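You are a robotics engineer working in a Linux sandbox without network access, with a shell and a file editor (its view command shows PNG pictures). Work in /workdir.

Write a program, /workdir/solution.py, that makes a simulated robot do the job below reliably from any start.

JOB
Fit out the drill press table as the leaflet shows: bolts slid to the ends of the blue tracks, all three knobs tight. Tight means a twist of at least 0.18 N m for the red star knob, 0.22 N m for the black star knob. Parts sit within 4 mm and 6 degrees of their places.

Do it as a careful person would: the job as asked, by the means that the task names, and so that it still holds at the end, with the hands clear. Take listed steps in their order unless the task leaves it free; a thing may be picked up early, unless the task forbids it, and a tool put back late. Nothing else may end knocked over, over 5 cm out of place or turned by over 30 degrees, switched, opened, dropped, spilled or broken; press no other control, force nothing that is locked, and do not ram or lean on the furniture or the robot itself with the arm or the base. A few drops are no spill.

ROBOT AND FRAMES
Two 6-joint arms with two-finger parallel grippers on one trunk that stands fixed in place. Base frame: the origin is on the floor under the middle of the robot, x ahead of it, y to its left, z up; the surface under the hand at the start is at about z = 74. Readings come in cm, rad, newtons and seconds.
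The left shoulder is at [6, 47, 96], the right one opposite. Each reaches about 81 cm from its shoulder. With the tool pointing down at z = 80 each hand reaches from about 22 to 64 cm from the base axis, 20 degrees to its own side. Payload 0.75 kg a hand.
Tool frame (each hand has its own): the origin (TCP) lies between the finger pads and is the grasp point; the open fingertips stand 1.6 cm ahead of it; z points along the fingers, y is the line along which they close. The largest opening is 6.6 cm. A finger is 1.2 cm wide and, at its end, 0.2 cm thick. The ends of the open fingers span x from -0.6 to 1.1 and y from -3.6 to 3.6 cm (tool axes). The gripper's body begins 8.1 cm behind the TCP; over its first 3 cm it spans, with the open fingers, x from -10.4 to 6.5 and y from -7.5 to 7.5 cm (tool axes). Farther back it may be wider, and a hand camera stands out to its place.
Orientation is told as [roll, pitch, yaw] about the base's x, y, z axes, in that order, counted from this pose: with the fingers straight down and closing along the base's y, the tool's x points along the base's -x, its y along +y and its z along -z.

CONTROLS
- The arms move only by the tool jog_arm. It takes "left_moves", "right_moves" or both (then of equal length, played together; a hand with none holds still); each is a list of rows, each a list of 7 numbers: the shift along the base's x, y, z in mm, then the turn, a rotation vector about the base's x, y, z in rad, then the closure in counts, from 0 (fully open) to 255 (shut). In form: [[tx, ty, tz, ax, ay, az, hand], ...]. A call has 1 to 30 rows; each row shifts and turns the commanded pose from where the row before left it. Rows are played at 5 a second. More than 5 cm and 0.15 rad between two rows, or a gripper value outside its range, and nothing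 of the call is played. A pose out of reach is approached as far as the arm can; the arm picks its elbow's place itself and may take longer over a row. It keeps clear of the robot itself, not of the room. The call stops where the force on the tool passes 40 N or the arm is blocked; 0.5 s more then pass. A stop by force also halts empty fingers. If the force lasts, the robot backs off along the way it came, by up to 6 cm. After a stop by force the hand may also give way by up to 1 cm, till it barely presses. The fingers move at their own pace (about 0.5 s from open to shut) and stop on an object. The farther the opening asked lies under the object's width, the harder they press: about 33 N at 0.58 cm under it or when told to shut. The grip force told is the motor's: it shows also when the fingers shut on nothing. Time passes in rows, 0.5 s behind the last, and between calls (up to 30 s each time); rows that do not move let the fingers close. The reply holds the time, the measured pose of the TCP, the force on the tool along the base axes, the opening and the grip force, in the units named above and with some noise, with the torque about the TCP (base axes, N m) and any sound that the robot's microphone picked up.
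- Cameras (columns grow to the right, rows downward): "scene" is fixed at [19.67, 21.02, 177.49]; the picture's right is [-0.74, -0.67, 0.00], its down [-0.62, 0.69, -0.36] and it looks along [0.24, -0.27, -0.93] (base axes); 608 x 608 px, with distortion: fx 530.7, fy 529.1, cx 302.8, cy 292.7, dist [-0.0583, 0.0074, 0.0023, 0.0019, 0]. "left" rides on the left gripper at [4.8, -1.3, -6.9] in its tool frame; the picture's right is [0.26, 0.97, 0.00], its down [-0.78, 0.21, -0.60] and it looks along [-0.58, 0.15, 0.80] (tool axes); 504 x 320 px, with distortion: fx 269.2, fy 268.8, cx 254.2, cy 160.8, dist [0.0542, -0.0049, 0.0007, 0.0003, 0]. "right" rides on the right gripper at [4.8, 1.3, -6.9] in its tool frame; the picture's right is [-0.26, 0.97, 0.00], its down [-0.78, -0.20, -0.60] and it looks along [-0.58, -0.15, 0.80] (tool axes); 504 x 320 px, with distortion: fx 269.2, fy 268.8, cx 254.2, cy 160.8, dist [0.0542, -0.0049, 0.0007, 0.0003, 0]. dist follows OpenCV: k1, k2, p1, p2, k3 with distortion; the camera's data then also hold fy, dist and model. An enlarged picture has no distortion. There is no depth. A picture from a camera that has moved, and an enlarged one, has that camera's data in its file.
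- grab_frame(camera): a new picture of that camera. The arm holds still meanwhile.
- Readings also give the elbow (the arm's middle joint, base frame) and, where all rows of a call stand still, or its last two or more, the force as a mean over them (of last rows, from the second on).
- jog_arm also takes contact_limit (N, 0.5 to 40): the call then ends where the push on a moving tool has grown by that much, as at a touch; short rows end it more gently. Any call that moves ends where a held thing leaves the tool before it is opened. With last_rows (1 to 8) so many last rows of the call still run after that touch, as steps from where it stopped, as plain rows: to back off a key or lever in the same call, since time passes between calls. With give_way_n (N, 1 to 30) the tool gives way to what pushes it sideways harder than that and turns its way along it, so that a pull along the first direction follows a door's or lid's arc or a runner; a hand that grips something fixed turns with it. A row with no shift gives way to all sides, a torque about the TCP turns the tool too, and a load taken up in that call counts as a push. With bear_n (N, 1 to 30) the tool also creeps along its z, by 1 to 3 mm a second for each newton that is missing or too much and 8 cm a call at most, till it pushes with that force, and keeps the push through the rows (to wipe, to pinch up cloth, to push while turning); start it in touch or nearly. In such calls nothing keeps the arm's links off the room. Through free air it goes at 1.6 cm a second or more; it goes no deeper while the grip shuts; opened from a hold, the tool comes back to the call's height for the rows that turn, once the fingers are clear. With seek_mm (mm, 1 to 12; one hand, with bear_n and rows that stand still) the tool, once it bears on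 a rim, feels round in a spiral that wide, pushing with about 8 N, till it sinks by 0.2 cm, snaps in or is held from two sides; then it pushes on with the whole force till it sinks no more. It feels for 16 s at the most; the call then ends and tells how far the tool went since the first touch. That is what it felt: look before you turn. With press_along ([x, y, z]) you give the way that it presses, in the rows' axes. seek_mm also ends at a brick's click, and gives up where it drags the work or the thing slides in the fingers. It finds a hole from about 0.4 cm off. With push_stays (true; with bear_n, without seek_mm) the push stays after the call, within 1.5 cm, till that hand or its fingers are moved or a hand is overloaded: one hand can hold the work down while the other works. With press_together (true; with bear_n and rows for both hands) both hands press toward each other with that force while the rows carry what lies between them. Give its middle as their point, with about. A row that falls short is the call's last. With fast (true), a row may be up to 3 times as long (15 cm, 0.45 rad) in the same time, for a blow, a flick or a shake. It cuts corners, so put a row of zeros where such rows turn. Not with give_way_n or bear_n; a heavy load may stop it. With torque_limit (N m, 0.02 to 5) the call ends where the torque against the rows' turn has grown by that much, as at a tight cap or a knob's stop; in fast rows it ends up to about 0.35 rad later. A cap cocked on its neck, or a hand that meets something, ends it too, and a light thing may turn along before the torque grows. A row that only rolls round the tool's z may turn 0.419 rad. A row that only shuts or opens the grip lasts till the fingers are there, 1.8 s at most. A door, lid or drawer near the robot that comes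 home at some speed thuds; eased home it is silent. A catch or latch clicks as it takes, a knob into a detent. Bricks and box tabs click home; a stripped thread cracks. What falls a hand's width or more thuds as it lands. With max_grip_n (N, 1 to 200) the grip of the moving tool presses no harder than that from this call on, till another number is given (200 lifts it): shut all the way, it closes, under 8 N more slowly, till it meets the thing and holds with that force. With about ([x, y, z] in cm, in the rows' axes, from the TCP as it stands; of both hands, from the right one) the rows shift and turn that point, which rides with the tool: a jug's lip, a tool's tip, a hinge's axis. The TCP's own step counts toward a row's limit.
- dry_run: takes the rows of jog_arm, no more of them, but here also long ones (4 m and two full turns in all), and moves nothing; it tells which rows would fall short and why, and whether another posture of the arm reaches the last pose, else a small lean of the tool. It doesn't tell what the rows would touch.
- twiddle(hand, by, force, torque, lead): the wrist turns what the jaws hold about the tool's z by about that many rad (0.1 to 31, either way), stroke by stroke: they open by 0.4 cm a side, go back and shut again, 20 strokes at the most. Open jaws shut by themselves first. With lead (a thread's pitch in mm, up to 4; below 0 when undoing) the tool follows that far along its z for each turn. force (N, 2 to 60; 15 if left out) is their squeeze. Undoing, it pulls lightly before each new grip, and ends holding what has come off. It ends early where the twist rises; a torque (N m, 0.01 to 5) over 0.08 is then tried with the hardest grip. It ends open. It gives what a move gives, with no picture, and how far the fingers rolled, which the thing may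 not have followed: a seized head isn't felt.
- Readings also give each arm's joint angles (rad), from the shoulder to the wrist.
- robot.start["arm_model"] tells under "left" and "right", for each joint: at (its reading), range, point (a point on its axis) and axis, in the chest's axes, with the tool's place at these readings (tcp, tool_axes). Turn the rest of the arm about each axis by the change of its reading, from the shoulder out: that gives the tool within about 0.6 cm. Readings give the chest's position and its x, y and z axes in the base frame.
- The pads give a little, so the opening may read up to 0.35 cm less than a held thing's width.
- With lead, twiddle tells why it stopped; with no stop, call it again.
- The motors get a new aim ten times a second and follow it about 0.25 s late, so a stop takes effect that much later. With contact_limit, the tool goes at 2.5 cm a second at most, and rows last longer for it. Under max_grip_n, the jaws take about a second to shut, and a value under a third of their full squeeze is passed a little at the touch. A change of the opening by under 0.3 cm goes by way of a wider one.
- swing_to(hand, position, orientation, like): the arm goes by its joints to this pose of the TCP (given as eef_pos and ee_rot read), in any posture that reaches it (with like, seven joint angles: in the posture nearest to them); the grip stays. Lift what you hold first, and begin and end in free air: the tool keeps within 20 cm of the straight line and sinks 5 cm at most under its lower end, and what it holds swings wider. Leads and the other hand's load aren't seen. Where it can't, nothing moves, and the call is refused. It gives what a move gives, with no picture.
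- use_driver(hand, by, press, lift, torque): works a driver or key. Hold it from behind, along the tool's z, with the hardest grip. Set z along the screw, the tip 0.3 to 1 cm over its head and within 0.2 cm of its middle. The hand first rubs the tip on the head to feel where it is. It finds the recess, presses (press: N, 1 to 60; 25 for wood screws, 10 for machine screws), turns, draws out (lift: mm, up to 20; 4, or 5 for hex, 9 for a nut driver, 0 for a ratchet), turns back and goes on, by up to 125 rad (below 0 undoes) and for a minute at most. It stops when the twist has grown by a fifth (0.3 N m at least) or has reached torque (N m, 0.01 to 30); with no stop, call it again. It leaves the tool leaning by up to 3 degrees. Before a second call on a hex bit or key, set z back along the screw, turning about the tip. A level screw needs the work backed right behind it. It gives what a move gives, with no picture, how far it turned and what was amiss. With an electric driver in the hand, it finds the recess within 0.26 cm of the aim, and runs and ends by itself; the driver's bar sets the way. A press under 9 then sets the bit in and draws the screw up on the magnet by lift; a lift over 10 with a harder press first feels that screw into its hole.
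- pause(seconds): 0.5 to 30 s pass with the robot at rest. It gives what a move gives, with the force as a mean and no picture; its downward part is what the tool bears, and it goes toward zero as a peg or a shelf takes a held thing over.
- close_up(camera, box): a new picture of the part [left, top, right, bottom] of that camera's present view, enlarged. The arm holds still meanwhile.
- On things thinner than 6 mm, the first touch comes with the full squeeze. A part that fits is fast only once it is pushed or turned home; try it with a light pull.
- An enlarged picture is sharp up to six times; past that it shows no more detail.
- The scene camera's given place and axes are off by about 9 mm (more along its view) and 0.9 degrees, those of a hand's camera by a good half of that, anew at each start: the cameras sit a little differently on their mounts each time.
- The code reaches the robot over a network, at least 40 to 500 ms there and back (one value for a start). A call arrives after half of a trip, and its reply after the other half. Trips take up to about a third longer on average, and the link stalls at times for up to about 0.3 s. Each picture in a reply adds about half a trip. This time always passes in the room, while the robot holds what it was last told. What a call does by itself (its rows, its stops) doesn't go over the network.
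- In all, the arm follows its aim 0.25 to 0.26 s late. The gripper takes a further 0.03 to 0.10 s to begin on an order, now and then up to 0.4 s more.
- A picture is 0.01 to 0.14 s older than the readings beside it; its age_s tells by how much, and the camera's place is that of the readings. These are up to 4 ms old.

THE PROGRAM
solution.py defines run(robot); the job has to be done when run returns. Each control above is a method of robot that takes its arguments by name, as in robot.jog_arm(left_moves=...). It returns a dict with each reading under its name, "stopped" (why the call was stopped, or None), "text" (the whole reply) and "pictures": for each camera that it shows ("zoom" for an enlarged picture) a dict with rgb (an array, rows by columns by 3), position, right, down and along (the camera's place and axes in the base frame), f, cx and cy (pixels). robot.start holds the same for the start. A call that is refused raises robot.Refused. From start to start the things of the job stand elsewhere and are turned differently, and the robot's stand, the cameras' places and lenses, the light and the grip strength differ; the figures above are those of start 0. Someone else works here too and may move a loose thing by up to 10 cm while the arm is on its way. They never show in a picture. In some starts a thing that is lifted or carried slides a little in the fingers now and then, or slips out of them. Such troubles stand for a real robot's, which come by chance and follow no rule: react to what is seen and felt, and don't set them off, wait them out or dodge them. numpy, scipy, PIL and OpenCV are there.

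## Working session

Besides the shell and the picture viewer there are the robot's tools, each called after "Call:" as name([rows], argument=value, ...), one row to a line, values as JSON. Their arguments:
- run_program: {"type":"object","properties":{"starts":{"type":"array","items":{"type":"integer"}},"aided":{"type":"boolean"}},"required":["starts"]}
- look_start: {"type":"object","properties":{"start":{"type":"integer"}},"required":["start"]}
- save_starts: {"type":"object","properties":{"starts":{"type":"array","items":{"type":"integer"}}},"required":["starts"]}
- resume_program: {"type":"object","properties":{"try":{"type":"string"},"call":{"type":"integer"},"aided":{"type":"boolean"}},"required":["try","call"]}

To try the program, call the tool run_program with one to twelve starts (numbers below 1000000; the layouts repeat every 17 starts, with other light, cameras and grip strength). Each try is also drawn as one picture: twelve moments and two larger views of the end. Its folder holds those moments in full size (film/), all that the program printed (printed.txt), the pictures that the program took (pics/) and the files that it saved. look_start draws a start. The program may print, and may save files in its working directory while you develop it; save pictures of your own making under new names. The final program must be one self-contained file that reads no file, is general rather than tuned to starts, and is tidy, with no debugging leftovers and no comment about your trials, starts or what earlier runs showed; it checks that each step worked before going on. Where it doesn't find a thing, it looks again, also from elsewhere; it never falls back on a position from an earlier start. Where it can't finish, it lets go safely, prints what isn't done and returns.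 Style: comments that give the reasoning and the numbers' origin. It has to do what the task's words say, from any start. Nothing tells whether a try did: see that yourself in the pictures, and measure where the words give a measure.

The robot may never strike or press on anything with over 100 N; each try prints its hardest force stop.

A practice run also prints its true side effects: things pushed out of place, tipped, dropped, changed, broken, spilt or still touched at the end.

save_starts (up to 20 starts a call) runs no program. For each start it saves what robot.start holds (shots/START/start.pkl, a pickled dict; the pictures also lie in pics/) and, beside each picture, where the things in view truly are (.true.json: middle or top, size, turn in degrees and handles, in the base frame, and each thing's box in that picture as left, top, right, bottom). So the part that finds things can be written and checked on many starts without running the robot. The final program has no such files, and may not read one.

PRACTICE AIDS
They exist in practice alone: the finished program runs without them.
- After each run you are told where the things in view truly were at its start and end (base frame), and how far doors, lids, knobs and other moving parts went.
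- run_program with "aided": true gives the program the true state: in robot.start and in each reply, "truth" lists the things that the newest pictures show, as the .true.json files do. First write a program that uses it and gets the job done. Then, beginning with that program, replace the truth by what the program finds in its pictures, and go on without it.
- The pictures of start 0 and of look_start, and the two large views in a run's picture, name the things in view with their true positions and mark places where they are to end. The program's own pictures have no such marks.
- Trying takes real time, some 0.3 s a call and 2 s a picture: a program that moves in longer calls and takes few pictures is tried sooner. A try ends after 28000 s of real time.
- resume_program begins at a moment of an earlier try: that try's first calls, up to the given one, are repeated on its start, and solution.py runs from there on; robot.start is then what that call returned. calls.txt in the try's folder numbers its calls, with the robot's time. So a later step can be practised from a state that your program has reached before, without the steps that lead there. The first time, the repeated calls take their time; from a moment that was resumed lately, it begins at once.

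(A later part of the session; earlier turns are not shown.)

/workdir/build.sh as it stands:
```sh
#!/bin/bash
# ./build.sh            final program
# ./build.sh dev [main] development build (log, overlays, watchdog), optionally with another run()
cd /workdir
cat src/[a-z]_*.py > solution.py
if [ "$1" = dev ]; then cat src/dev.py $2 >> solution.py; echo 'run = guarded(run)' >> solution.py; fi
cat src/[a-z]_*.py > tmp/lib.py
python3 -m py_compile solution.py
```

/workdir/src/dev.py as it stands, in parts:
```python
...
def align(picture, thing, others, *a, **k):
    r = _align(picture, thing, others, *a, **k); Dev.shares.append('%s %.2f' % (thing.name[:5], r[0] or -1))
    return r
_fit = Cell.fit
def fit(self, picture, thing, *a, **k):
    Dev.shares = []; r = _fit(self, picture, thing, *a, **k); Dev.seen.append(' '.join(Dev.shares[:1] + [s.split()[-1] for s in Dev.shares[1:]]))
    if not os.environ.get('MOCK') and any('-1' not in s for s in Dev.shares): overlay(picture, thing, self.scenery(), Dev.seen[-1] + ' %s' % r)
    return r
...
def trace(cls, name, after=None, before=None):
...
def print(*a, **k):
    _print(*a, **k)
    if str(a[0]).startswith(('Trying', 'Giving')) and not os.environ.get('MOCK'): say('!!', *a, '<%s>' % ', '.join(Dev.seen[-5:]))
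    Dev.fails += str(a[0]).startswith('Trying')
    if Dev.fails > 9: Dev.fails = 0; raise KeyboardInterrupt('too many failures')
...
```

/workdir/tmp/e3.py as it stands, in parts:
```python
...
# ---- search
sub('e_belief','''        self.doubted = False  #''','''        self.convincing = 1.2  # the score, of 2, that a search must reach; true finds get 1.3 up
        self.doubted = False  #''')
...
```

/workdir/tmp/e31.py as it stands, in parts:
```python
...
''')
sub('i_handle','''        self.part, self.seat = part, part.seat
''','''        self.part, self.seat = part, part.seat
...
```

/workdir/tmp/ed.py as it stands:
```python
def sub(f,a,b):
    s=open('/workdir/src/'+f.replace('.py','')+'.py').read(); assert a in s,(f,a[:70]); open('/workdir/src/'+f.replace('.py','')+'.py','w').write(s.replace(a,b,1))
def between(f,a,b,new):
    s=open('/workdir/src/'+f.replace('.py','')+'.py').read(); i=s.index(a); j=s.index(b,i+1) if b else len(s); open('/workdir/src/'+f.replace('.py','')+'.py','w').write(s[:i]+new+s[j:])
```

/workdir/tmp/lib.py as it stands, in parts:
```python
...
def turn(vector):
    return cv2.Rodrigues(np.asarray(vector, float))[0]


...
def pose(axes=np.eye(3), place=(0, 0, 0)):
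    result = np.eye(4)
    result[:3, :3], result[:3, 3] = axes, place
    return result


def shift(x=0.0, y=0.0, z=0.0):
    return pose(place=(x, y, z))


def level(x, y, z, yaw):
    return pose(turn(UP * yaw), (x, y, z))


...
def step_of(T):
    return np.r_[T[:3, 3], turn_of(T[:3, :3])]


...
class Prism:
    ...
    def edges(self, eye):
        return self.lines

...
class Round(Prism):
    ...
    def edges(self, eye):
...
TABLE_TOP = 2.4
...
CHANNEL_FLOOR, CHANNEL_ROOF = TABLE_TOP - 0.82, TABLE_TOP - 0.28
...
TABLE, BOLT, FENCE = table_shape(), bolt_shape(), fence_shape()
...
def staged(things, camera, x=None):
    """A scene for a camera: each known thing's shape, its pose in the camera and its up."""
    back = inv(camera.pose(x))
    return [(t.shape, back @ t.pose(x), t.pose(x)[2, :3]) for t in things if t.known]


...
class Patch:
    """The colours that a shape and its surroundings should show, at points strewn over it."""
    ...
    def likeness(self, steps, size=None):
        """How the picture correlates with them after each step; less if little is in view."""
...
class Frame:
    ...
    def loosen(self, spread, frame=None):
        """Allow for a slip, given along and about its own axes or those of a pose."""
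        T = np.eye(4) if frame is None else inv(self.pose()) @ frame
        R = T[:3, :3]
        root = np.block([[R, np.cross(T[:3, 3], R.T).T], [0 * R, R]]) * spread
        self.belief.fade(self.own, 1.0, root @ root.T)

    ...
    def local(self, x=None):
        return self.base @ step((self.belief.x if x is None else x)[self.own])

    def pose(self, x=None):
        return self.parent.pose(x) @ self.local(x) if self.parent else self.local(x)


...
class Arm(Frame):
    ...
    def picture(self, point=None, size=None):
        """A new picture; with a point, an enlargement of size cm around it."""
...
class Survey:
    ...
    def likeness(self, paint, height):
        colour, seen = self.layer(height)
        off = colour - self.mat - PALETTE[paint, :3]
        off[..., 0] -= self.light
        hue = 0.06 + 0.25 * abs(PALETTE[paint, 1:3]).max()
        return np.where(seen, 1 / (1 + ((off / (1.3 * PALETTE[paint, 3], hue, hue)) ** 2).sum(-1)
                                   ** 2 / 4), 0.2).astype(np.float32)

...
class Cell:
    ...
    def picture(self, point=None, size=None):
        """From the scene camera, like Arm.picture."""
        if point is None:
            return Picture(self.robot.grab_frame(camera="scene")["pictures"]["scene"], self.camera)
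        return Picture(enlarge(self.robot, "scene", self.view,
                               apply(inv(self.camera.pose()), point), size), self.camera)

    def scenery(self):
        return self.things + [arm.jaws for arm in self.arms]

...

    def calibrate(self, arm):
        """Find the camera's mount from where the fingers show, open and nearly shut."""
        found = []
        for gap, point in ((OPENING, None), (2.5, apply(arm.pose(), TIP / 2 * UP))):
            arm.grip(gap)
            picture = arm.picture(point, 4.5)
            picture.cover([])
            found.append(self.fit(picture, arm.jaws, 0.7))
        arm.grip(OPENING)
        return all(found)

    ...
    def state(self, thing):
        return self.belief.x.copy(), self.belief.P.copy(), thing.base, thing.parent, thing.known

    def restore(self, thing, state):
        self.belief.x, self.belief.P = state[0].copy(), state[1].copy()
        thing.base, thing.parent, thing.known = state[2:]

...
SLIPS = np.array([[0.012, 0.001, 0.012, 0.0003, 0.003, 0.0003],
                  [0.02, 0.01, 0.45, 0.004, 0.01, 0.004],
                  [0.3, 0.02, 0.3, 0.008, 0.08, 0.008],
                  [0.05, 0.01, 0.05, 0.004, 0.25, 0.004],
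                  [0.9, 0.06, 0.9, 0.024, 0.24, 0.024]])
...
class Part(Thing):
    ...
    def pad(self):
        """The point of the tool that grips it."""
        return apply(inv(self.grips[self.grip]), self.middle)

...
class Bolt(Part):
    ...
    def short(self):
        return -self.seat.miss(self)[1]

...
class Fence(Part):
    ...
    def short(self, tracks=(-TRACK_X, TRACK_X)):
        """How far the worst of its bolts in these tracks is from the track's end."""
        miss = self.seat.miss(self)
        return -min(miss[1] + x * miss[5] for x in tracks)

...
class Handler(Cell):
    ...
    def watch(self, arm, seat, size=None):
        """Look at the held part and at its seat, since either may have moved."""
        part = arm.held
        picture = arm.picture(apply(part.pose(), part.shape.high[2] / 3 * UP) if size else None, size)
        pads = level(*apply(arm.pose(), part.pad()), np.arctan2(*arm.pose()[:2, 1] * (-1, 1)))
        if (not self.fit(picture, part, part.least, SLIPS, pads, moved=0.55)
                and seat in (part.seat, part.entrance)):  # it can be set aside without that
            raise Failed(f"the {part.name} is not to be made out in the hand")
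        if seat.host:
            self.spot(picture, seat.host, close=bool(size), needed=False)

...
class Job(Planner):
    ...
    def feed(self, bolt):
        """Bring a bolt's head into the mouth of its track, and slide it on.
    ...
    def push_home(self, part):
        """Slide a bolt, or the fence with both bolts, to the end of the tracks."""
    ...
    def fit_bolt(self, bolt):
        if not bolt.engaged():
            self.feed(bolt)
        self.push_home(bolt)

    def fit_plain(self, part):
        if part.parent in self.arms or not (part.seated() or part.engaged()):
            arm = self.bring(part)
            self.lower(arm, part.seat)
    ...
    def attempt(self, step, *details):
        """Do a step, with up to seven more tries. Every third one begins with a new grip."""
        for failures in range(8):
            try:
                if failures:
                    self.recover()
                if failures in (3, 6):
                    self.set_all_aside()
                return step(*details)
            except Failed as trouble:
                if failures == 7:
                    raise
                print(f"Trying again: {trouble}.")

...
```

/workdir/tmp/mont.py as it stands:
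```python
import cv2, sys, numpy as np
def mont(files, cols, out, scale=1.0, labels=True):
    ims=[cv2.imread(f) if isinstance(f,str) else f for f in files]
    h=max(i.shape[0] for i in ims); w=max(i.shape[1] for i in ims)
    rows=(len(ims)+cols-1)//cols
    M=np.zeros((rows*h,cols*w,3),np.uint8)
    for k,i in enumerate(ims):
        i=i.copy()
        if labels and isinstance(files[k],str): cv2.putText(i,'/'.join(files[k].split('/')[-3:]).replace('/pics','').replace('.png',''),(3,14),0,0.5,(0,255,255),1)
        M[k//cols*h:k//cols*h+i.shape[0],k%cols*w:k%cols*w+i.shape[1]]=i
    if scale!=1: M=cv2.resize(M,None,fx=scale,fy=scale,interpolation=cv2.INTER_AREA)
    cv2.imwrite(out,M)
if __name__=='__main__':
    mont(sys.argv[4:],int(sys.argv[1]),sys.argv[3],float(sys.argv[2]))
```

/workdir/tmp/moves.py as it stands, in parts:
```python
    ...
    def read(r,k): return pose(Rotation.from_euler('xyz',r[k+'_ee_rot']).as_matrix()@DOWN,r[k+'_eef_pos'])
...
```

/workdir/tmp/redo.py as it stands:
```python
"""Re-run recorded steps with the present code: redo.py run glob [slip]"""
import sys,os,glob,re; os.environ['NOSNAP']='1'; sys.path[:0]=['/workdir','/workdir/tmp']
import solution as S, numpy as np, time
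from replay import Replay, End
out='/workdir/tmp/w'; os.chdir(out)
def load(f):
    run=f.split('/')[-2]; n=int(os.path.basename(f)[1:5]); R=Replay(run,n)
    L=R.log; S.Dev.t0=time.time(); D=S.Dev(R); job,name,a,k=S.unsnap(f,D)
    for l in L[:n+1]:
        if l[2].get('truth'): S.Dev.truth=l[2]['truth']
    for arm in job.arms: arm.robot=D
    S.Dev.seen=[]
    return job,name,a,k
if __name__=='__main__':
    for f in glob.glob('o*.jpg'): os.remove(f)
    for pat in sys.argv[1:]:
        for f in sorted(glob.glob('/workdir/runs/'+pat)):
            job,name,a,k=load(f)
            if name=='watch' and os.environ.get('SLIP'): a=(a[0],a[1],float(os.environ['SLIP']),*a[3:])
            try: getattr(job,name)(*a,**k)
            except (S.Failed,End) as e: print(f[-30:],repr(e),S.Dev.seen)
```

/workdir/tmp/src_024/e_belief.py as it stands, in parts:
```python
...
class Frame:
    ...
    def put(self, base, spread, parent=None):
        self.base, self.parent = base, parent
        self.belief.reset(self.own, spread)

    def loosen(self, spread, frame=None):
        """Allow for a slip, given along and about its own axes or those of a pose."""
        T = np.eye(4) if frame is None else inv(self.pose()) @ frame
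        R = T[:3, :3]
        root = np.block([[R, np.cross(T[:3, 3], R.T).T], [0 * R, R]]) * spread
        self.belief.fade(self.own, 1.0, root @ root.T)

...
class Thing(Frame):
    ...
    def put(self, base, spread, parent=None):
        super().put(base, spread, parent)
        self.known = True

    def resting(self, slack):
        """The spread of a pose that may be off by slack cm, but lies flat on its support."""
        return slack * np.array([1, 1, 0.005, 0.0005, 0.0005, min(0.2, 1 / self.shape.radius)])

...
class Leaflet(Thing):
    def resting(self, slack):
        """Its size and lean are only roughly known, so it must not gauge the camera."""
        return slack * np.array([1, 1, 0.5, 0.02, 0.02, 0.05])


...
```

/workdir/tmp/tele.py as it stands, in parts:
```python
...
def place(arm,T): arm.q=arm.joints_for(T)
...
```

```bash
cd /workdir && cat > tmp/t19.py <<'EOF'
"""multi-start swings for held parts"""
import sys; sys.path.insert(0,'/workdir/tmp')
from redo import *
inv,apply=S.inv,S.apply
for pat in sys.argv[1:]:
  for f in sorted(glob.glob('/workdir/runs/'+pat)):
    job,name,a,k=load(f); arm,seat=a[:2]; size=a[2] if len(a)>2 else None; part=arm.held; B=job.belief
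    pic=arm.picture(apply(part.pose(), part.shape.high[2]/3*S.UP) if size else None,size)
    pads=S.level(*apply(arm.pose(),part.pad()),np.arctan2(*arm.pose()[:2,1]*(-1,1)))
    st=job.state(part); out=[]
    def like(): return S.Patch(pic,part.shape,inv(pic.camera.pose())@part.pose(),S.staged(job.things,pic.camera)).likeness(np.zeros((1,6)))[0]
    for sw,sl in [(0,0),(0,2),(0,3),(-.6,2),(-.3,2),(.3,2),(.6,2)]:
        job.restore(part,st)
        X=inv(arm.pose())@pads; part.base=X@S.pose(S.turn([0,sw,0]))@inv(X)@part.base
        part.loosen(S.SLIPS[sl],pads); sh,B.x,B.P=S.align(pic,part,job.scenery())
        out.append('%.2f/%.2f t%2.0f z%4.1f'%(sh or 0,like(),np.degrees(np.arccos(part.pose()[2,2])),(apply(part.local(),part.middle)-part.pad())[2]))
    print(f[-20:-10],part.name[:5],' | '.join(out),flush=True)
EOF
cd tmp/w && (OMP_NUM_THREADS=1 timeout 280 python3 ../t19.py '024_start413/s018[379]_watch.pkl' '024_start413/s019?_watch.pkl' '024_start413/s02[06]?_watch.pkl' > a.txt 2>&1 & OMP_NUM_THREADS=1 timeout 280 python3 ../t19.py '024_start413/s02[78]?_watch.pkl' '024_start411/s05[34]?_watch.pkl' '024_start410/s027?_watch.pkl' > b.txt 2>&1; wait; cat a.txt b.txt | cut -c1-200)
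```

```text
t413/s0183 bolt 0.92/0.59 t 0 z-0.1 | 0.94/0.59 t 0 z-0.2 | 0.94/0.60 t 0 z-0.1 | 0.45/0.08 t29 z-0.1 | 0.88/0.34 t 9 z 0.2 | 0.48/0.51 t 8 z-0.2 | 0.31/0.49 t22 z 0.4
t413/s0187 bolt 0.54/0.71 t 0 z-0.1 | 0.93/0.82 t10 z-0.2 | 0.90/0.82 t11 z-0.1 | 0.61/0.05 t51 z 0.4 | 0.72/0.69 t 2 z-0.2 | 0.95/0.82 t11 z-0.1 | 0.62/0.85 t15 z-0.3
t413/s0189 bolt 0.74/0.59 t 3 z-0.3 | 0.81/0.54 t 3 z-0.4 | 0.87/0.63 t17 z-0.3 | 0.77/0.13 t29 z 0.7 | 0.60/0.63 t 3 z-0.0 | 0.85/0.63 t17 z-0.3 | 0.88/0.65 t18 z-0.2
t413/s0193 bolt 0.54/0.61 t 1 z-0.3 | 0.65/0.53 t 1 z-0.2 | 0.63/0.53 t 1 z-0.3 | 0.60/0.04 t45 z 0.0 | 0.71/0.42 t 8 z-0.5 | 0.87/0.62 t13 z-0.2 | 0.69/0.56 t26 z 0.8
t413/s0198 bolt 0.67/0.55 t 0 z-0.3 | 0.70/0.53 t 2 z 0.1 | 0.61/0.55 t 0 z-0.2 | 0.70/0.05 t40 z 0.3 | 0.78/0.38 t11 z-0.6 | 0.93/0.65 t12 z-0.3 | 0.93/0.65 t12 z-0.2
t413/s0203 bolt 0.62/0.55 t 0 z-0.2 | 0.67/0.59 t 4 z 0.2 | 0.63/0.54 t 0 z-0.2 | 0.68/0.06 t42 z 0.5 | 0.55/0.65 t 9 z-0.5 | 0.92/0.68 t12 z-0.3 | 0.74/0.59 t27 z 0.6
t413/s0207 bolt 0.59/0.54 t 1 z-0.3 | 0.61/0.50 t 1 z 0.1 | 0.57/0.48 t 1 z-0.2 | 0.61/0.08 t36 z 0.4 | 0.68/0.27 t12 z-0.4 | 0.88/0.66 t12 z-0.3 | 0.67/0.63 t21 z-0.2
t413/s0264 bolt 0.46/0.10 t 1 z-0.0 | 0.47/0.10 t 5 z-0.6 | 0.39/0.11 t31 z 0.1 | 0.69/0.21 t38 z 0.8 | 0.43/0.30 t13 z 0.5 | 0.49/0.31 t 8 z-0.2 | 0.48/0.13 t41 z-0.1
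t413/s0267 bolt 0.36/0.09 t 0 z-0.0 | 0.61/0.07 t 2 z-0.3 | 0.46/0.11 t 7 z 0.0 | 0.35/0.10 t39 z 0.1 | 0.56/0.10 t17 z-0.4 | 0.32/0.22 t16 z-0.1 | 0.36/0.06 t30 z-0.2
t413/s0271 bolt 0.74/0.09 t 1 z-0.9 | 0.73/0.09 t 2 z-0.8 | 0.72/0.09 t 1 z-0.9 | 0.45/-0.14 t34 z 0.6 | 0.67/0.08 t10 z-0.9 | 0.70/-0.00 t 6 z-1.0 | 0.69/0.02 t40 z-0.8
t413/s0275 bolt 0.57/0.07 t 1 z-0.9 | 0.80/0.04 t 1 z-0.6 | 0.72/0.13 t 1 z-0.7 | 0.39/0.07 t35 z 0.3 | 0.69/0.13 t10 z-0.6 | 0.72/0.12 t 5 z-0.7 | 0.73/0.08 t48 z-0.4
t413/s0279 bolt 0.64/0.08 t 1 z-0.7 | 0.76/0.13 t 3 z-0.6 | 0.64/0.12 t 2 z-0.7 | 0.27/0.01 t41 z-1.0 | 0.76/0.11 t11 z-0.7 | 0.69/0.16 t 5 z-0.7 | 0.63/0.10 t33 z-0.3
t413/s0283 bolt 0.67/0.10 t 0 z-0.6 | 0.73/0.15 t 1 z-0.7 | 0.74/0.14 t 1 z-0.7 | 0.45/0.12 t35 z-1.0 | 0.75/0.05 t13 z 0.1 | 0.58/0.09 t 9 z-0.6 | 0.64/0.09 t37 z-0.2
t413/s0287 bolt 0.71/0.07 t 0 z-0.6 | 0.68/0.11 t 1 z-0.6 | 0.69/0.08 t 1 z-0.7 | 0.43/0.02 t33 z-0.1 | 0.77/-0.01 t15 z 0.1 | 0.80/0.14 t 1 z-0.6 | 0.61/0.07 t33 z-0.1
t411/s0543 black 0.15/0.36 t 0 z-0.3 | 0.39/0.62 t 8 z 0.9 | 0.20/0.43 t 6 z-0.1 | 0.19/0.31 t40 z 0.0 | 0.26/0.45 t17 z 0.8 | 0.51/0.71 t21 z 1.0 | 0.61/0.78 t31 z 0.9
t411/s0546 black 0.17/0.37 t 0 z-0.3 | 0.36/0.57 t13 z 0.8 | 0.17/0.37 t 0 z-0.3 | 0.24/0.45 t30 z 0.3 | 0.33/0.54 t14 z 0.8 | 0.33/0.55 t16 z 0.1 | 0.54/0.78 t31 z 0.8
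t411/s0548 black 0.16/0.33 t 1 z-0.3 | 0.33/0.66 t 7 z 1.1 | 0.20/0.41 t10 z-0.1 | 0.23/0.36 t32 z 0.3 | 0.29/0.52 t17 z 0.7 | 0.45/0.82 t30 z 0.7 | 0.57/0.72 t31 z 1.0
t410/s0271 washe 0.49/-0.27 t 1 z 0.0 | 0.57/0.16 t 2 z 0.6 | 0.51/-0.11 t 9 z 0.1 | 0.39/0.10 t34 z-0.4 | 0.51/0.09 t32 z-0.5 | 0.51/0.12 t22 z 0.2 | 0.80/0.30 t48 z 0.3
t410/s0274 washe 0.41/0.47 t 0 z 1.4 | 0.69/-0.24 t 9 z 1.1 | 0.35/0.48 t 2 z 1.3 | 0.45/0.38 t22 z 1.3 | 0.49/0.36 t20 z 0.7 | 0.48/0.35 t15 z 1.1 | 0.47/0.16 t34 z 1.4
t410/s0276 washe 0.57/-0.19 t 6 z 0.7 | 0.58/0.25 t 1 z 1.8 | 0.58/0.40 t 3 z 1.7 | 0.62/0.28 t13 z 1.0 | 0.66/0.29 t13 z 1.0 | 0.89/-0.03 t19 z 1.5 | 0.85/-0.03 t21 z 1.2
t410/s0278 washe 0.29/-0.24 t 1 z 0.7 | 0.48/0.26 t 2 z 1.1 | 0.45/-0.26 t24 z 1.1 | 0.50/0.42 t28 z-0.3 | 0.56/0.25 t10 z 0.4 | 0.52/0.38 t 9 z 0.8 | 0.54/0.32 t29 z 0.4
```

```bash
cd /workdir/runs/024_start413 && f() { ls o0$1_*.jpg | tail -1; }; g() { ls ../024_start410/o0$1_*.jpg | tail -1; }; python3 ../../tmp/mont.py 3 0.7 /workdir/tmp/m.png $(f 256) $(f 258) $(f 261) $(f 265) $(f 268) $(f 272) $(g 267) $(g 272) $(g 275)
```

```text
(no output)
```

View /workdir/tmp/m.png

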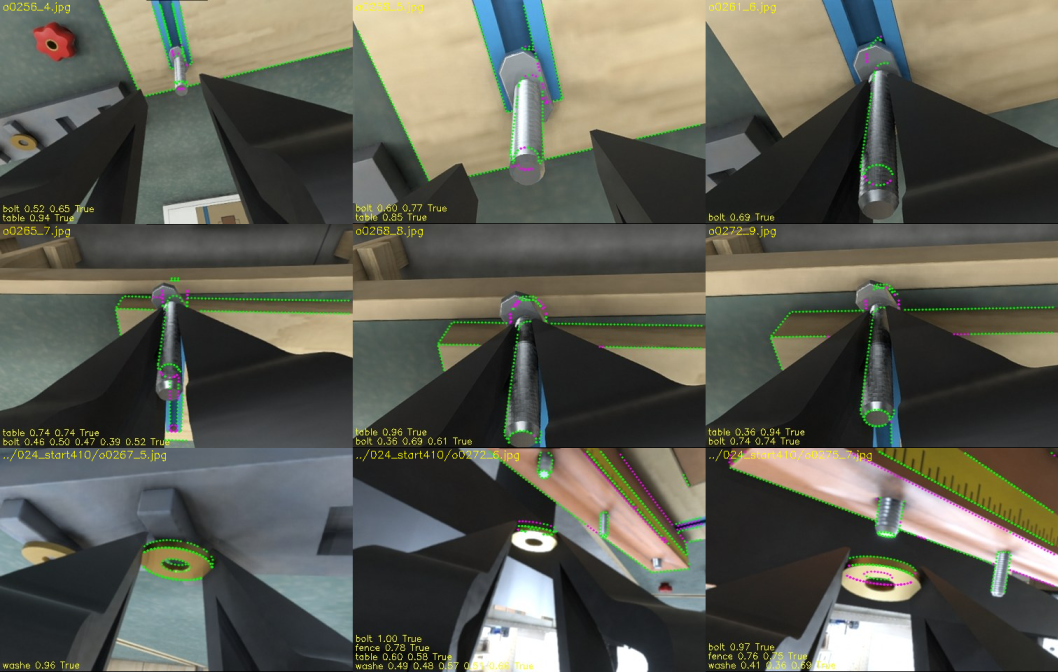

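```bash
cd /workdir && sed -n 60,70p src/e_belief.py && cat > tmp/e34.py <<'EOF'
from ed import *
between('h_cell','    def fit(self, picture, thing','    def calibrate','''    def fit(self, picture, thing, least, slips=(np.zeros(6),), frame=None, moved=0.68, swings=()):
        """Take in how a thing shows, if at least this share of its edges is found.

        It may have slipped, by the spreads given in rising order, or swung about
        the frame's y by about one of the angles given. A wrong pose can find more
        than half of the edges. So these are only tried while the fit is poor, and
        must reach the share moved and clearly beat the ones before.
        Returns whether it was found, or None if the picture does not cover its place.
        """
        belief, best, after = self.belief, 0, None
        before = belief.x, belief.P
        guesses = [(slip, 0, 0.84 - 0.06 * number) for number, slip in enumerate(slips)]
        guesses += [((0.3, 0.02, 0.3, 0.008, 0.08, 0.008), swing, 0.78) for swing in swings]
        for number, (slip, swing, poor) in enumerate(guesses):
            if best > poor:
                continue
            belief.x, belief.P = before[0].copy(), before[1].copy()
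            if swing:
                thing.move(frame @ pose(turn([0, swing, 0])) @ inv(frame))
            thing.loosen(slip, frame)
            share, *state = align(picture, thing, self.scenery())
            if share is None and not number:
                belief.x, belief.P = before
                return None
            if (share or 0) >= (max(moved, best + 0.12) if number else least):
                best, after, thing.doubted = share, state, False
        belief.x, belief.P = after or before
        return bool(after)

''')
sub('e_belief','''    def loosen(self, spread, frame=None):''','''    def move(self, motion):
        """Correct its pose by a motion in the base's axes."""
        self.belief.x[self.own] = step_of(
            inv(self.base) @ self.local() @ inv(self.pose()) @ motion @ self.pose())

    def loosen(self, spread, frame=None):''')
sub('i_handle','''        if (not self.fit(picture, part, part.least, SLIPS, pads, moved=0.55)
''','''        # A bolt swings when its head snags, and the gleams on its rod then pass for the head.
        swings = (0.3, -0.3) if part.shape is BOLT else ()
        if (not self.fit(picture, part, part.least, SLIPS, pads, 0.55, swings)
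''')
sub('k_job','''            self.feed(bolt)
        self.push_home(bolt)
''','''            self.feed(bolt)
        self.push_home(bolt)
        if bolt.short() < -0.5:  # past the track's end, so its head is on top of the lips
            bolt.put(bolt.seat.local @ shift(0, 0.6, TABLE_TOP - CHANNEL_FLOOR),
                     bolt.resting(0.5), self.table)
''')
sub('k_job','''            except Failed as trouble:
                if failures == 7:''','''            except (Failed, self.robot.Refused) as trouble:
                if failures == 7:''')
EOF
PYTHONPATH=tmp python3 tmp/e34.py && ./build.sh dev && sed -n 31,62p src/dev.py | cut -c1-200 && python3 - <<'EOF'
import re,glob
L=[]
for d in sorted(glob.glob('/workdir/runs/024_*')+glob.glob('/workdir/runs/023_start3*')):
    for m in re.finditer(r'\[(\d+) t\d+\] watch.*<.*?bolt ([\d. -]+), table',open(d+'/trace.txt').read()):
        s=[float(x) for x in m[2].split()]
        if 'bolt bel' in m[0] and s[0]<=0.785 and not any(x>0.785 and x>=s[0]+0.12 for x in s[1:]): L.append('%s/s%04d_watch.pkl'%(d.split('/')[-1],int(m[1])-1))
open('/workdir/tmp/w/list.txt','w').write('\n'.join(L)); print(len(L))
EOF
```

```text
    def local(self, x=None):
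        return self.base @ step((self.belief.x if x is None else x)[self.own])

    def pose(self, x=None):
        return self.parent.pose(x) @ self.local(x) if self.parent else self.local(x)


class Thing(Frame):
    """A part of the job. Until it has been found, its place is not known."""

def true_of(name):
    return [(t['centre'], t['yaw'], t['tilt']) for t in Dev.truth if name in t['name']]
def overlay(picture, thing, others, label):
    back = inv(picture.camera.pose())
    scene = [(t.shape, back @ t.pose(), t.pose()[2, :3]) for t in {thing, *others} if t.known]
    e = Edges(picture, thing.shape, back @ thing.pose(), scene)
    if not hasattr(picture, 'vis'):
        picture.vis = np.ascontiguousarray(np.clip(picture.rgb[..., ::-1], 0, 255).astype(np.uint8)); Dev.k += 1; picture.tag = '%04d_%d' % (Dev.n, Dev.k % 10); picture.line = 0
    if len(e.points):
        e.scan(3); off, ok = e.pick(np.zeros(len(e.points)), 1.5)
        for q, o in zip(e.pixels, ok): cv2.circle(picture.vis, tuple(np.rint(q * 16).astype(int).tolist()), 14, (0, 255, 0) if o else (255, 0, 255), -1, cv2.LINE_AA, 4)
    picture.line += 1
    cv2.putText(picture.vis, label, (3, picture.vis.shape[0] + 8 - 13 * picture.line), 0, 0.42, (0, 255, 255), 1)
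    cv2.imwrite('o%s.jpg' % picture.tag, picture.vis, [1, 88])
_align = align
def align(picture, thing, others, *a, **k):
    r = _align(picture, thing, others, *a, **k); Dev.shares.append('%s %.2f' % (thing.name[:5], r[0] or -1))
    return r
_fit = Cell.fit
def fit(self, picture, thing, *a, **k):
    Dev.shares = []; r = _fit(self, picture, thing, *a, **k); Dev.seen.append(' '.join(Dev.shares[:1] + [s.split()[-1] for s in Dev.shares[1:]]))
    if not os.environ.get('MOCK') and any('-1' not in s for s in Dev.shares): overlay(picture, thing, self.scenery(), Dev.seen[-1] + ' %s' % r)
    return r
Cell.fit = fit
_confirm = Cell.confirm
def confirm(self, eye, picture, thing, *a):
    Dev.shares = []; r = _confirm(self, eye, picture, thing, *a); note('   confirm #%d %s%s %s %s %.2f' % (Dev.n, thing.name, thing.part.guises.index(thing) if hasattr(thing, 'part') else '', a[0][:3,
Cell.confirm = confirm
def truth_for(thing):
    key = {'table': 'press table', 'black knob': 'black', 'red knob': 'red star', 'fence': 'cherry fence'}.get(thing.name.replace('fallen ', ''), thing.name.replace('fallen ', ''))
    c = apply(thing.pose(), thing.shape.high[2] / 2 * UP); ts = [t for t in Dev.truth if key in t['name']]
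    return min(ts, key=lambda t: norm(c - t['centre'])) if ts else None
34
```

```bash
cd /workdir/tmp/w && split -n l/2 list.txt part_ && (for p in aa ab; do (for f in $(cat part_$p); do echo $f; done | xargs env OMP_NUM_THREADS=1 timeout 250 python3 ../redo.py > r_$p.txt 2>&1) & done; wait); paste <(cat part_aa part_ab | cut -c10-18) <(cat r_aa.txt r_ab.txt | sed 's/.*watch miss//; s/F \[.*bel//; s/, table.*//' | cut -c1-190)
```

```text
408/s0161	 [-0.26  1.61  0.54] [-1.  1. -2.] hand [0.21 0.04 0.16]  [-9.72 -9.34  4.91] y178 t1.4 <bolt 0.77 0.87 0.93
409/s0130	 [ 0.04 -0.25  4.01] [ 1. -0. -4.] hand [ 0.21  0.03 -0.32]  [12.45 -1.03  9.11] y116 t1.2 <bolt 0.55 0.59 0.72 0.60 0.71
411/s0129	 [-0.16 -0.59  4.06] [-0.  1.  0.] hand [ 0.01  0.   -0.06]  [ -9.62 -11.59   8.44] y0 t0.9 <bolt 0.73 0.77 0.72 0.56
413/s0117	 [ 0.11 -0.79  3.87] [0. 0. 0.] hand [-0.2  -0.02 -0.07]  [ -9.38 -11.8    8.24] y0 t0.3 <bolt 0.73 0.75 0.83 0.83
413/s0187	 [-0.08  1.01  0.11] [-10.  -3.   0.] hand [-0.01 -0.01 -0.15]  [ 9.29 -9.51  4.44] y1 t10.6 <bolt 0.54 0.77 0.95
413/s0189	 [-0.24  2.19  0.19] [-2. -2. -1.] hand [ 0.03  0.02 -0.34]  [ 9.17 -8.73  4.56] y-1 t2.6 <bolt 0.74 0.73 0.83 0.83
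413/s0193	 [ 0.21 -1.33  1.32] [-15.  -3.   2.] hand [-0.07  0.05 -0.31]  [  9.58 -11.64   5.61] y2 t15.1 <bolt 0.54 0.66 0.65 0.80
413/s0198	 [ 0.12 -1.23  1.27] [-12.  -2.   2.] hand [ 0.06  0.02 -0.27]  [  9.52 -11.68   5.59] y2 t12.1 <bolt 0.67 0.66 0.70 0.92
413/s0203	 [ 0.33 -0.94  1.3 ] [-12.  -3.   2.] hand [ 0.06  0.02 -0.27]  [  9.7  -11.4    5.61] y2 t12.0 <bolt 0.62 0.59 0.67 0.63 0.92
413/s0207	 [ 0.26 -1.25  1.4 ] [-12.  -2.   2.] hand [ 0.06  0.02 -0.27]  [  9.65 -11.71   5.72] y2 t11.8 <bolt 0.59 0.59 0.61 0.57 0.75 0.88
413/s0214	 [-0.04 -0.63  3.42] [-0. -1.  0.] hand [-0.92 -0.27  1.56]  [  9.42 -11.61   7.8 ] y0 t1.0 <bolt 0.59 0.78
413/s0216	 [-0.   -0.13  1.1 ] [-1.  0. -0.] hand [-0.95 -0.28  1.61]  [  9.52 -11.1    5.47] y-0 t0.7 <bolt 0.64 0.58 0.71 0.69 0.71 0.76
413/s0220	 [-0.31  2.3   0.45] [6. 1. 1.] hand [-0.94 -0.26  0.84]  [ 9.23 -9.    4.81] y1 t6.5 <bolt 0.62 0.72 0.68 0.65 0.72 0.76
413/s0222	 [-0.22  3.52 -0.01] [ 4.  2. -0.] hand [-0.71 -0.29  1.32]  [ 9.38 -7.66  4.36] y-0 t4.5 <bolt 0.53 0.62 0.70 0.78 0.74
413/s0264	 [-0.07 -0.76  4.  ] [-0.  0.  1.] hand [ 0.12  0.06 -0.05]  [  9.45 -11.73   8.37] y1 t0.5 <bolt 0.46 0.50 0.47 0.39 0.52 0.45 0.37
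413/s0267	 [ 0.15 -0.13  2.03] [ 1. -1.  1.] hand [ 0.06  0.03 -0.94]  [  9.61 -11.16   6.41] y1 t1.0 <bolt 0.36 0.69 0.61 0.35 0.49
413/s0271	 [-0.2   0.79  0.04] [-1. -0. -1.] hand [ 0.05  0.02 -0.9 ]  [  9.3  -10.18   4.41] y-1 t0.6 <bolt 0.74 0.74 0.70 0.66
413/s0279	 [-0.03  0.64 -0.04] [-3. -2. -0.] hand [ 0.06 -0.07 -0.64]  [  9.39 -10.23   4.33] y-0 t3.1 <bolt 0.64 0.66 0.76 0.71 0.72
413/s0283	 [ 0.27 -0.41  1.01] [-0. -0.  1.] hand [ 0.05 -0.08 -0.63]  [  9.76 -11.39   5.38] y1 t0.5 <bolt 0.67 0.75 0.73 0.58 0.59
413/s0287	 [-0.18  0.59 -0.08] [-0.  0. -1.] hand [ 0.05 -0.07 -0.64]  [  9.33 -10.39   4.3 ] y-1 t0.4 <bolt 0.71 0.76 0.68 0.73 0.65
413/s0291	 [-0.06  0.13  1.24] [-0. -0.  1.] hand [ 0.07 -0.07 -0.65]  [  9.44 -10.86   5.62] y1 t0.1 <bolt 0.64 0.70 0.68 0.67 0.64 0.72
413/s0295	 [ 0.11  0.61 -0.07] [-2. -2. -3.] hand [ 0.07 -0.15 -0.65]  [  9.52 -10.29   4.31] y-3 t2.8 <bolt 0.57 0.64 0.65 0.65 0.76 0.72 0.62
413/s0299	 [-0.07 -0.1   1.17] [-0.  0. -0.] hand [ 0.07 -0.16 -0.64]  [  9.44 -11.09   5.54] y-0 t0.3 <bolt 0.71 0.73 0.71 0.59 0.63
413/s0303	 [ 0.03  0.59 -0.1 ] [-1. -1. -1.] hand [ 0.08 -0.16 -0.67]  [  9.51 -10.37   4.28] y-1 t1.0 <bolt 0.71 0.72 0.76 0.62 0.62
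413/s0309	 [ 0.05 -0.13  4.04] [-0.  0.  0.] hand [ 0.1  -0.16 -0.68]  [12.26 -6.72  9.14] y0 t0.2 <bolt 0.70 0.71 0.74 0.65 0.59
413/s0312	 [ 0.13 -0.07  0.56] [ 0. -0. -0.] hand [ 0.09 -0.16 -0.68]  [12.33 -6.68  5.66] y-0 t0.2 <bolt 0.70 0.76 0.71 0.70 0.65
413/s0314	 [-0.04  0.11 -0.01] [0. 0. 0.] hand [ 0.07 -0.15 -0.67]  [12.16 -6.49  5.09] y0 t0.1 <bolt 0.74 0.79 0.75 0.60
415/s0103	 [-0.05  1.77 -0.13] [ 0.  1. -0.] hand [-0.06 -0.02 -0.09]  [-9.52 -9.24  4.25] y180 t0.6 <bolt 0.62 0.71 0.70 0.70 0.44 0.72
415/s0150	 [-0.35 -0.67  3.98] [ 0.  0. -1.] hand [ 0.04 -0.01 -0.04]  [  9.17 -11.68   8.36] y-1 t0.4 <bolt 0.68 0.65 0.65 0.57 0.73
415/s0153	 [-0.04 -0.22  1.32] [-0.  0. -1.] hand [ 0.06 -0.01 -0.06]  [  9.46 -11.2    5.69] y-1 t0.5 <bolt 0.76 0.81 0.61 0.81
416/s0138	 [-1.16 -0.39  4.27] [ 3. 15. -0.] hand [-0.21 -0.06 -0.31]  [  9.04 -11.52   8.55] y180 t15.3 <bolt 0.67 0.67 0.71 0.70 0.94
416/s0141	 [ 0.04 -0.28  1.23] [-0.  1.  1.] hand [-0.09  0.02 -0.14]  [  9.57 -11.26   5.61] y-179 t0.7 <bolt 0.73 0.71 0.58 0.83
416/s0144	 [0.06 1.28 0.02] [-1. -1.  1.] hand [-0.12  0.02 -0.22]  [ 9.51 -9.68  4.39] y-179 t1.3 <bolt 0.78
416/s0150	 [-0.13 -0.23  1.25] [0. 4. 5.] hand [ 0.14 -0.05 -0.23]  [  9.58 -11.24   5.62] y-175 t4.4 <bolt 0.63 0.75 0.77 0.67 0.85
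```

```bash
cd /workdir/tmp/w && grep -v confirm ../../runs/024_start416/trace.txt | awk -F'[][ ]' '$2>=130 && $2<=170' | cut -c1-200; python3 ../t19.py '024_start416/s013[0-9]_watch.pkl' '024_start416/s014[0-4]_watch.pkl'; python3 ../redo.py 024_start416/s0138_watch.pkl >/dev/null; python3 - <<'EOF'
import cv2,glob,numpy as np
fs=[glob.glob('o0139_*.jpg')[0]]+[sorted(glob.glob('../../runs/024_start416/o0%d_*.jpg'%n))[-1] for n in (139,142)]
ims=[cv2.imread(f) for f in fs]
a=[cv2.resize(i[60:260,170:370],(500,500),interpolation=cv2.INTER_CUBIC) for i in ims[:2]]+[cv2.resize(ims[2][:,92:412],(500,500))]
cv2.imwrite('/workdir/tmp/m.png',np.hstack(a))
EOF
```

```text
[135 t263] grasp left bolt True gap 0.66 lean 0 miss [ 0.1  -0.1   0.19] <table 0.82, bolt 0.85, table 0.80, bolt 0.97, bolt 0.93>
[139 t268] watch miss [ 0.08 -0.69  3.97] [-0.  1. -0.] hand [-0.11  0.02 -0.18] F [ 3. -2.  6.] bolt bel [  9.61 -11.69   8.35] y180 t0.6 <bolt 0.67 0.67 0.71, table 0.76 0.81>
[142 t275] watch miss [ 0.04 -0.28  1.23] [-0.  1.  1.] hand [-0.09  0.02 -0.14] F [ 4. -2.  6.] bolt bel [  9.57 -11.26   5.61] y-179 t0.7 <bolt 0.73 0.71, table 0.77 0.75>
[145 t281] watch miss [0.06 1.28 0.02] [-1. -1.  1.] hand [-0.12  0.02 -0.22] F [ 16. -11.   0.] bolt bel [ 9.51 -9.68  4.39] y-179 t1.3 <bolt 0.78, table 0.76 0.77>
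[147 t284] watch miss [0.19 1.84 0.12] [-2. -2.  1.] hand [-0.07 -0.   -0.27] F [ 16. -10.  -2.] bolt bel [ 9.59 -9.05  4.49] y-179 t3.3 <bolt 0.67 0.77 0.83, table 0.54 0.76>
[151 t293] watch miss [-0.13 -0.23  1.25] [0. 4. 5.] hand [ 0.14 -0.05 -0.23] F [ 4. -3.  5.] bolt bel [  9.58 -11.24   5.62] y-175 t4.4 <bolt 0.63 0.75 0.77, table 0.77 0.76>
[154 t299] watch miss [-0.06  1.35 -0.03] [-1. -0.  1.] hand [ 0.14 -0.04 -0.18] F [ 15. -11.  -0.] bolt bel [ 9.43 -9.62  4.35] y-179 t0.6 <bolt 0.81, table 0.79>
[156 t302] watch miss [0.04 2.31 0.15] [-2. -4.  3.] hand [-0.06 -0.   -0.35] F [16. -8. -1.] bolt bel [ 9.34 -8.62  4.51] y-177 t4.3 <bolt 0.58 0.70 0.90, table 0.63 0.79>
[159 t308] watch miss [ 0.03 -0.41  1.24] [ 0. -0.  2.] hand [-0.07 -0.   -0.33] F [ 3. -2.  6.] bolt bel [  9.53 -11.42   5.62] y-178 t0.4 <bolt 0.93, table 0.68 0.68>
[162 t314] watch miss [-0.12  1.44 -0.02] [-1. -1.  1.] hand [-0.09 -0.   -0.29] F [ 16. -10.  -2.] bolt bel [ 9.35 -9.53  4.35] y-179 t0.8 <bolt 0.82, table 0.74 0.77>
[164 t316] watch miss [ 0.02  3.26 -0.01] [-1. -1.  1.] hand [-0.09 -0.01 -0.31] F [ 14. -12.  -2.] bolt bel [ 9.48 -7.71  4.37] y-179 t1.0 <bolt 0.82, table 0.64 0.66>
t416/s0138 bolt 0.67/0.30 t 1 z-0.2 | 0.71/0.53 t13 z-0.1 | 0.68/0.30 t 1 z-0.1 | 0.67/0.00 t45 z-0.5 | 1.00/0.04 t15 z 0.1 | 0.70/0.24 t 4 z-0.3 | 0.27/0.15 t28 z 0.3
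t416/s0141 bolt 0.73/0.45 t 1 z-0.1 | 0.76/0.48 t 1 z-0.2 | 0.73/0.44 t 1 z-0.1 | 0.80/0.06 t27 z 0.3 | 0.82/0.18 t11 z 0.0 | 0.58/0.41 t 5 z-0.3 | 0.22/0.48 t31 z-0.2
t416/s0144 bolt 0.78/0.60 t 1 z-0.2 | 0.81/0.65 t 2 z-0.3 | 0.81/0.64 t 3 z-0.3 | 0.76/0.11 t36 z-0.1 | 0.86/0.18 t11 z 0.0 | 0.88/0.62 t 3 z-0.3 | 0.47/0.63 t21 z 0.5
```

View /workdir/tmp/m.png

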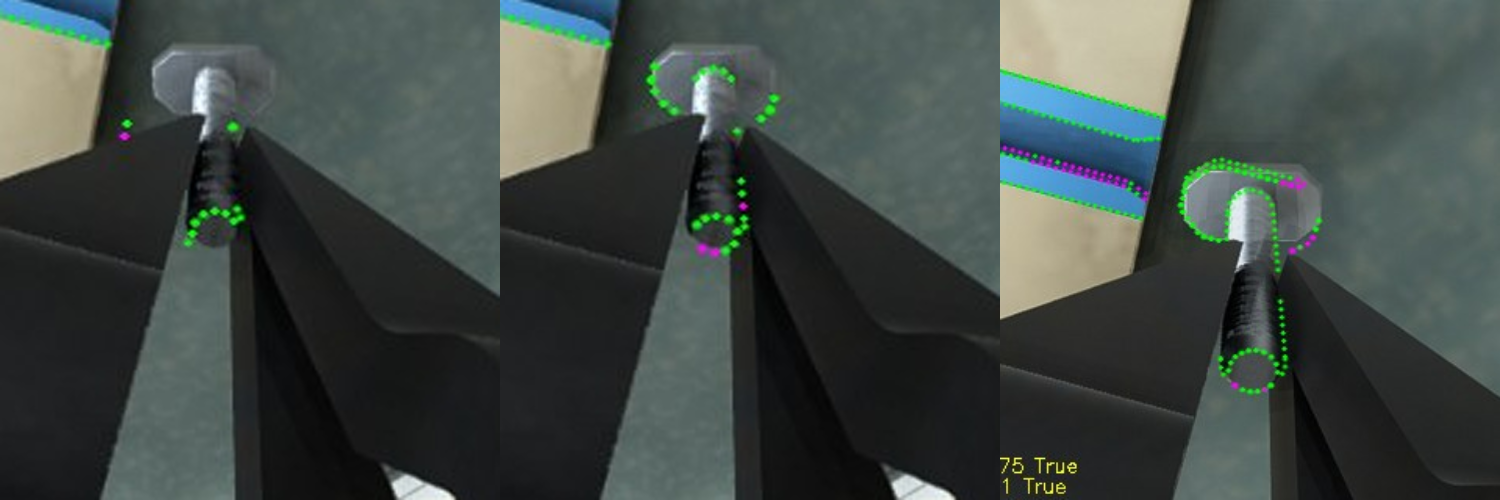

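```bash
cd /workdir && cat > tmp/e35.py <<'EOF'
from ed import *
sub('i_handle','''        # A bolt swings when its head snags, and the gleams on its rod then pass for the head.
        swings = (0.3, -0.3) if part.shape is BOLT else ()
        if (not self.fit(picture, part, part.least, SLIPS, pads, 0.55, swings)
''','''        slips, swing = SLIPS.copy(), 0
        # A bolt also rolls between the pads. If its head snags and swings out,
        # the gleams on its rod pass for the head in a fit that starts upright.
        if part.shape is BOLT:
            slips[1:, 5], swing = 0.2, 0.3
        if (not self.fit(picture, part, part.least, slips, pads, 0.55, swing)
''')
sub('h_cell','moved=0.68, swings=()):','moved=0.68, swing=0):')
sub('h_cell',"""        It may have slipped, by the spreads given in rising order, or swung about
        the frame's y by about one of the angles given. A wrong pose can find more
        than half of the edges. So these are only tried while the fit is poor, and
        must reach the share moved and clearly beat the ones before.
""","""        It may have slipped, by the spreads given in rising order, or swung by about
        the angle given round the frame's y. A wrong pose can find more than half of
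        the edges. So these are only tried while the fit is poor, and must reach the
        share moved and clearly beat the ones before.
""")
sub('h_cell','''        guesses += [((0.3, 0.02, 0.3, 0.008, 0.08, 0.008), swing, 0.78) for swing in swings]
        for number, (slip, swing, poor) in enumerate(guesses):''','''        if swing:
            guesses.append((slips[2], swing, 0.78))
        for number, (slip, angle, poor) in enumerate(guesses):''')
sub('h_cell','''            if swing:
                thing.move(frame @ pose(turn([0, swing, 0])) @ inv(frame))''','''            if angle:
                thing.move(frame @ pose(turn([0, angle, 0])) @ inv(frame))''')
EOF
PYTHONPATH=tmp python3 tmp/e35.py && ./build.sh dev && cd tmp/w && (for p in aa ab; do cat part_$p | xargs env OMP_NUM_THREADS=1 timeout 250 python3 ../redo.py > r_$p.txt 2>&1 & done; wait); paste <(cat part_aa part_ab | cut -c10-18) <(cat r_aa.txt r_ab.txt | sed 's/.*watch miss//; s/F \[.*bel.*\]//; s/, table.*//' | cut -c1-190)
```

```text
408/s0161	 [-0.08  1.54  0.14] [-1.  0. -0.] hand [ 0.06 -0.01  0.52]  y180 t0.9 <bolt 0.77 0.75 0.89
409/s0130	 [ 0.01 -0.26  3.7 ] [ -1.  -1. -21.] hand [ 0.06 -0.02 -0.01]  y99 t1.0 <bolt 0.55 0.96
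411/s0129	 [-0.16 -0.59  4.06] [-0.  1.  0.] hand [ 0.01  0.   -0.06]  y0 t0.9 <bolt 0.73 0.77 0.80
413/s0117	 [ 0.11 -0.79  3.87] [0. 0. 0.] hand [-0.2  -0.02 -0.07]  y0 t0.3 <bolt 0.73 0.85 0.75
413/s0187	 [-0.08  1.    0.16] [-10.  -3.   2.] hand [ 0.02  0.   -0.19]  y2 t10.3 <bolt 0.54 0.71 0.96
413/s0189	 [-0.24  2.19  0.19] [-2. -2. -1.] hand [ 0.03  0.02 -0.34]  y-1 t2.6 <bolt 0.74 0.72 0.82
413/s0193	 [ 0.21 -1.29  1.24] [-13.  -2.   2.] hand [ 0.05  0.02 -0.26]  y2 t13.1 <bolt 0.54 0.67 0.72 0.84
413/s0198	 [ 0.12 -1.23  1.29] [-12.  -2.   2.] hand [ 0.06  0.03 -0.28]  y2 t12.0 <bolt 0.67 0.60 0.65 0.96
413/s0203	 [ 0.33 -0.95  1.3 ] [-12.  -3.   2.] hand [ 0.06  0.02 -0.28]  y2 t12.0 <bolt 0.62 0.56 0.68 0.64 0.92
413/s0207	 [ 0.26 -1.38  1.7 ] [-15.  -3.   3.] hand [-0.11  0.08 -0.5 ]  y4 t15.2 <bolt 0.59 0.70 0.61 0.69 0.67 0.84
413/s0214	 [-0.02 -0.91  4.48] [ 3. -1.  8.] hand [-0.58 -0.17  0.44]  y8 t2.6 <bolt 0.59 0.60 0.75 0.82
413/s0216	 [-0.   -0.13  1.1 ] [-1.  0. -0.] hand [-0.95 -0.28  1.61]  y-0 t0.7 <bolt 0.64 0.67 0.74 0.64 0.53
413/s0220	 [-0.29  1.99 -0.32] [ 1.  0. -0.] hand [-0.95 -0.28  1.59]  y-0 t0.8 <bolt 0.62 0.60 0.62 0.62 0.68
413/s0222	 [-0.19  3.47  0.02] [ 1.  1. -2.] hand [-0.92 -0.33  1.32]  y-2 t1.5 <bolt 0.53 0.66 0.64 0.66
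413/s0264	 [ 0.23 -0.86  4.53] [-13.  -9.  26.] hand [-0.28  0.21 -0.5 ]  y27 t15.2 <bolt 0.46 0.57 0.62 0.41 0.87
413/s0267	 [ 0.2  -0.31  1.98] [-2. -1. 26.] hand [ 0.13  0.01 -0.89]  y26 t2.1 <bolt 0.36 0.78
413/s0271	 [-0.2   0.79  0.04] [-1. -0. -1.] hand [ 0.05  0.02 -0.9 ]  y-1 t0.6 <bolt 0.74 0.74 0.83
413/s0279	 [-0.11  0.62 -0.01] [-3. -0. 21.] hand [ 0.08 -0.03 -0.66]  y21 t2.7 <bolt 0.64 0.84
413/s0283	 [ 0.26 -0.4   1.01] [-0. -0.  8.] hand [ 0.05 -0.07 -0.63]  y8 t0.3 <bolt 0.67 0.82
413/s0287	 [-0.18  0.59 -0.08] [-0.  0. -1.] hand [ 0.05 -0.07 -0.64]  y-1 t0.4 <bolt 0.71 0.74 0.75 0.77
413/s0291	 [-0.06  0.12  1.24] [-0. -0. 10.] hand [ 0.07 -0.07 -0.64]  y10 t0.4 <bolt 0.64 0.79
413/s0295	 [-0.06  0.58 -0.05] [-2.  0. 16.] hand [ 0.08 -0.06 -0.67]  y16 t2.0 <bolt 0.57 0.89
413/s0299	 [-0.07 -0.1   1.17] [-0.  0. -0.] hand [ 0.07 -0.16 -0.64]  y-0 t0.3 <bolt 0.71 0.76 0.76 0.64
413/s0303	 [ 0.03  0.59 -0.1 ] [-1. -1. -1.] hand [ 0.08 -0.16 -0.67]  y-1 t1.0 <bolt 0.71 0.81 0.77 0.67
413/s0309	 [-0.17 -0.14  4.03] [-0.  2. 19.] hand [ 0.07 -0.05 -0.66]  y19 t2.4 <bolt 0.70 0.72 0.94
413/s0312	 [ 0.13 -0.07  0.56] [ 0. -0. -0.] hand [ 0.09 -0.16 -0.68]  y-0 t0.2 <bolt 0.70 0.71 0.71 0.74
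413/s0314	 [-0.04  0.11 -0.01] [0. 0. 0.] hand [ 0.07 -0.15 -0.67]  y0 t0.1 <bolt 0.74 0.80 0.71
415/s0103	 [-0.    1.73  0.09] [-1.  2.  3.] hand [ 0.07  0.03 -0.33]  y-177 t2.2 <bolt 0.62 0.71 0.75 0.60
415/s0150	 [-0.35 -0.67  3.98] [ 0.  0. -1.] hand [ 0.04 -0.01 -0.04]  y-1 t0.4 <bolt 0.68 0.70 0.73 0.68
415/s0153	 [-0.04 -0.22  1.32] [-0.  0. -1.] hand [ 0.06 -0.01 -0.06]  y-1 t0.5 <bolt 0.76 0.82 0.80
416/s0138	 [ 0.06 -0.71  3.81] [-0.  0. 12.] hand [-0.15  0.02 -0.01]  y-168 t0.5 <bolt 0.67 0.87
416/s0141	 [ 0.12 -0.28  1.2 ] [-1. -0. 16.] hand [-0.09  0.02 -0.1 ]  y-164 t0.7 <bolt 0.73 0.95
416/s0144	 [0.06 1.28 0.02] [-1. -1.  1.] hand [-0.12  0.02 -0.22]  y-179 t1.3 <bolt 0.78
416/s0150	 [-0.03 -0.23  1.38] [ 1.  1. 12.] hand [-0.03 -0.   -0.36]  y-168 t1.3 <bolt 0.63 0.89
```

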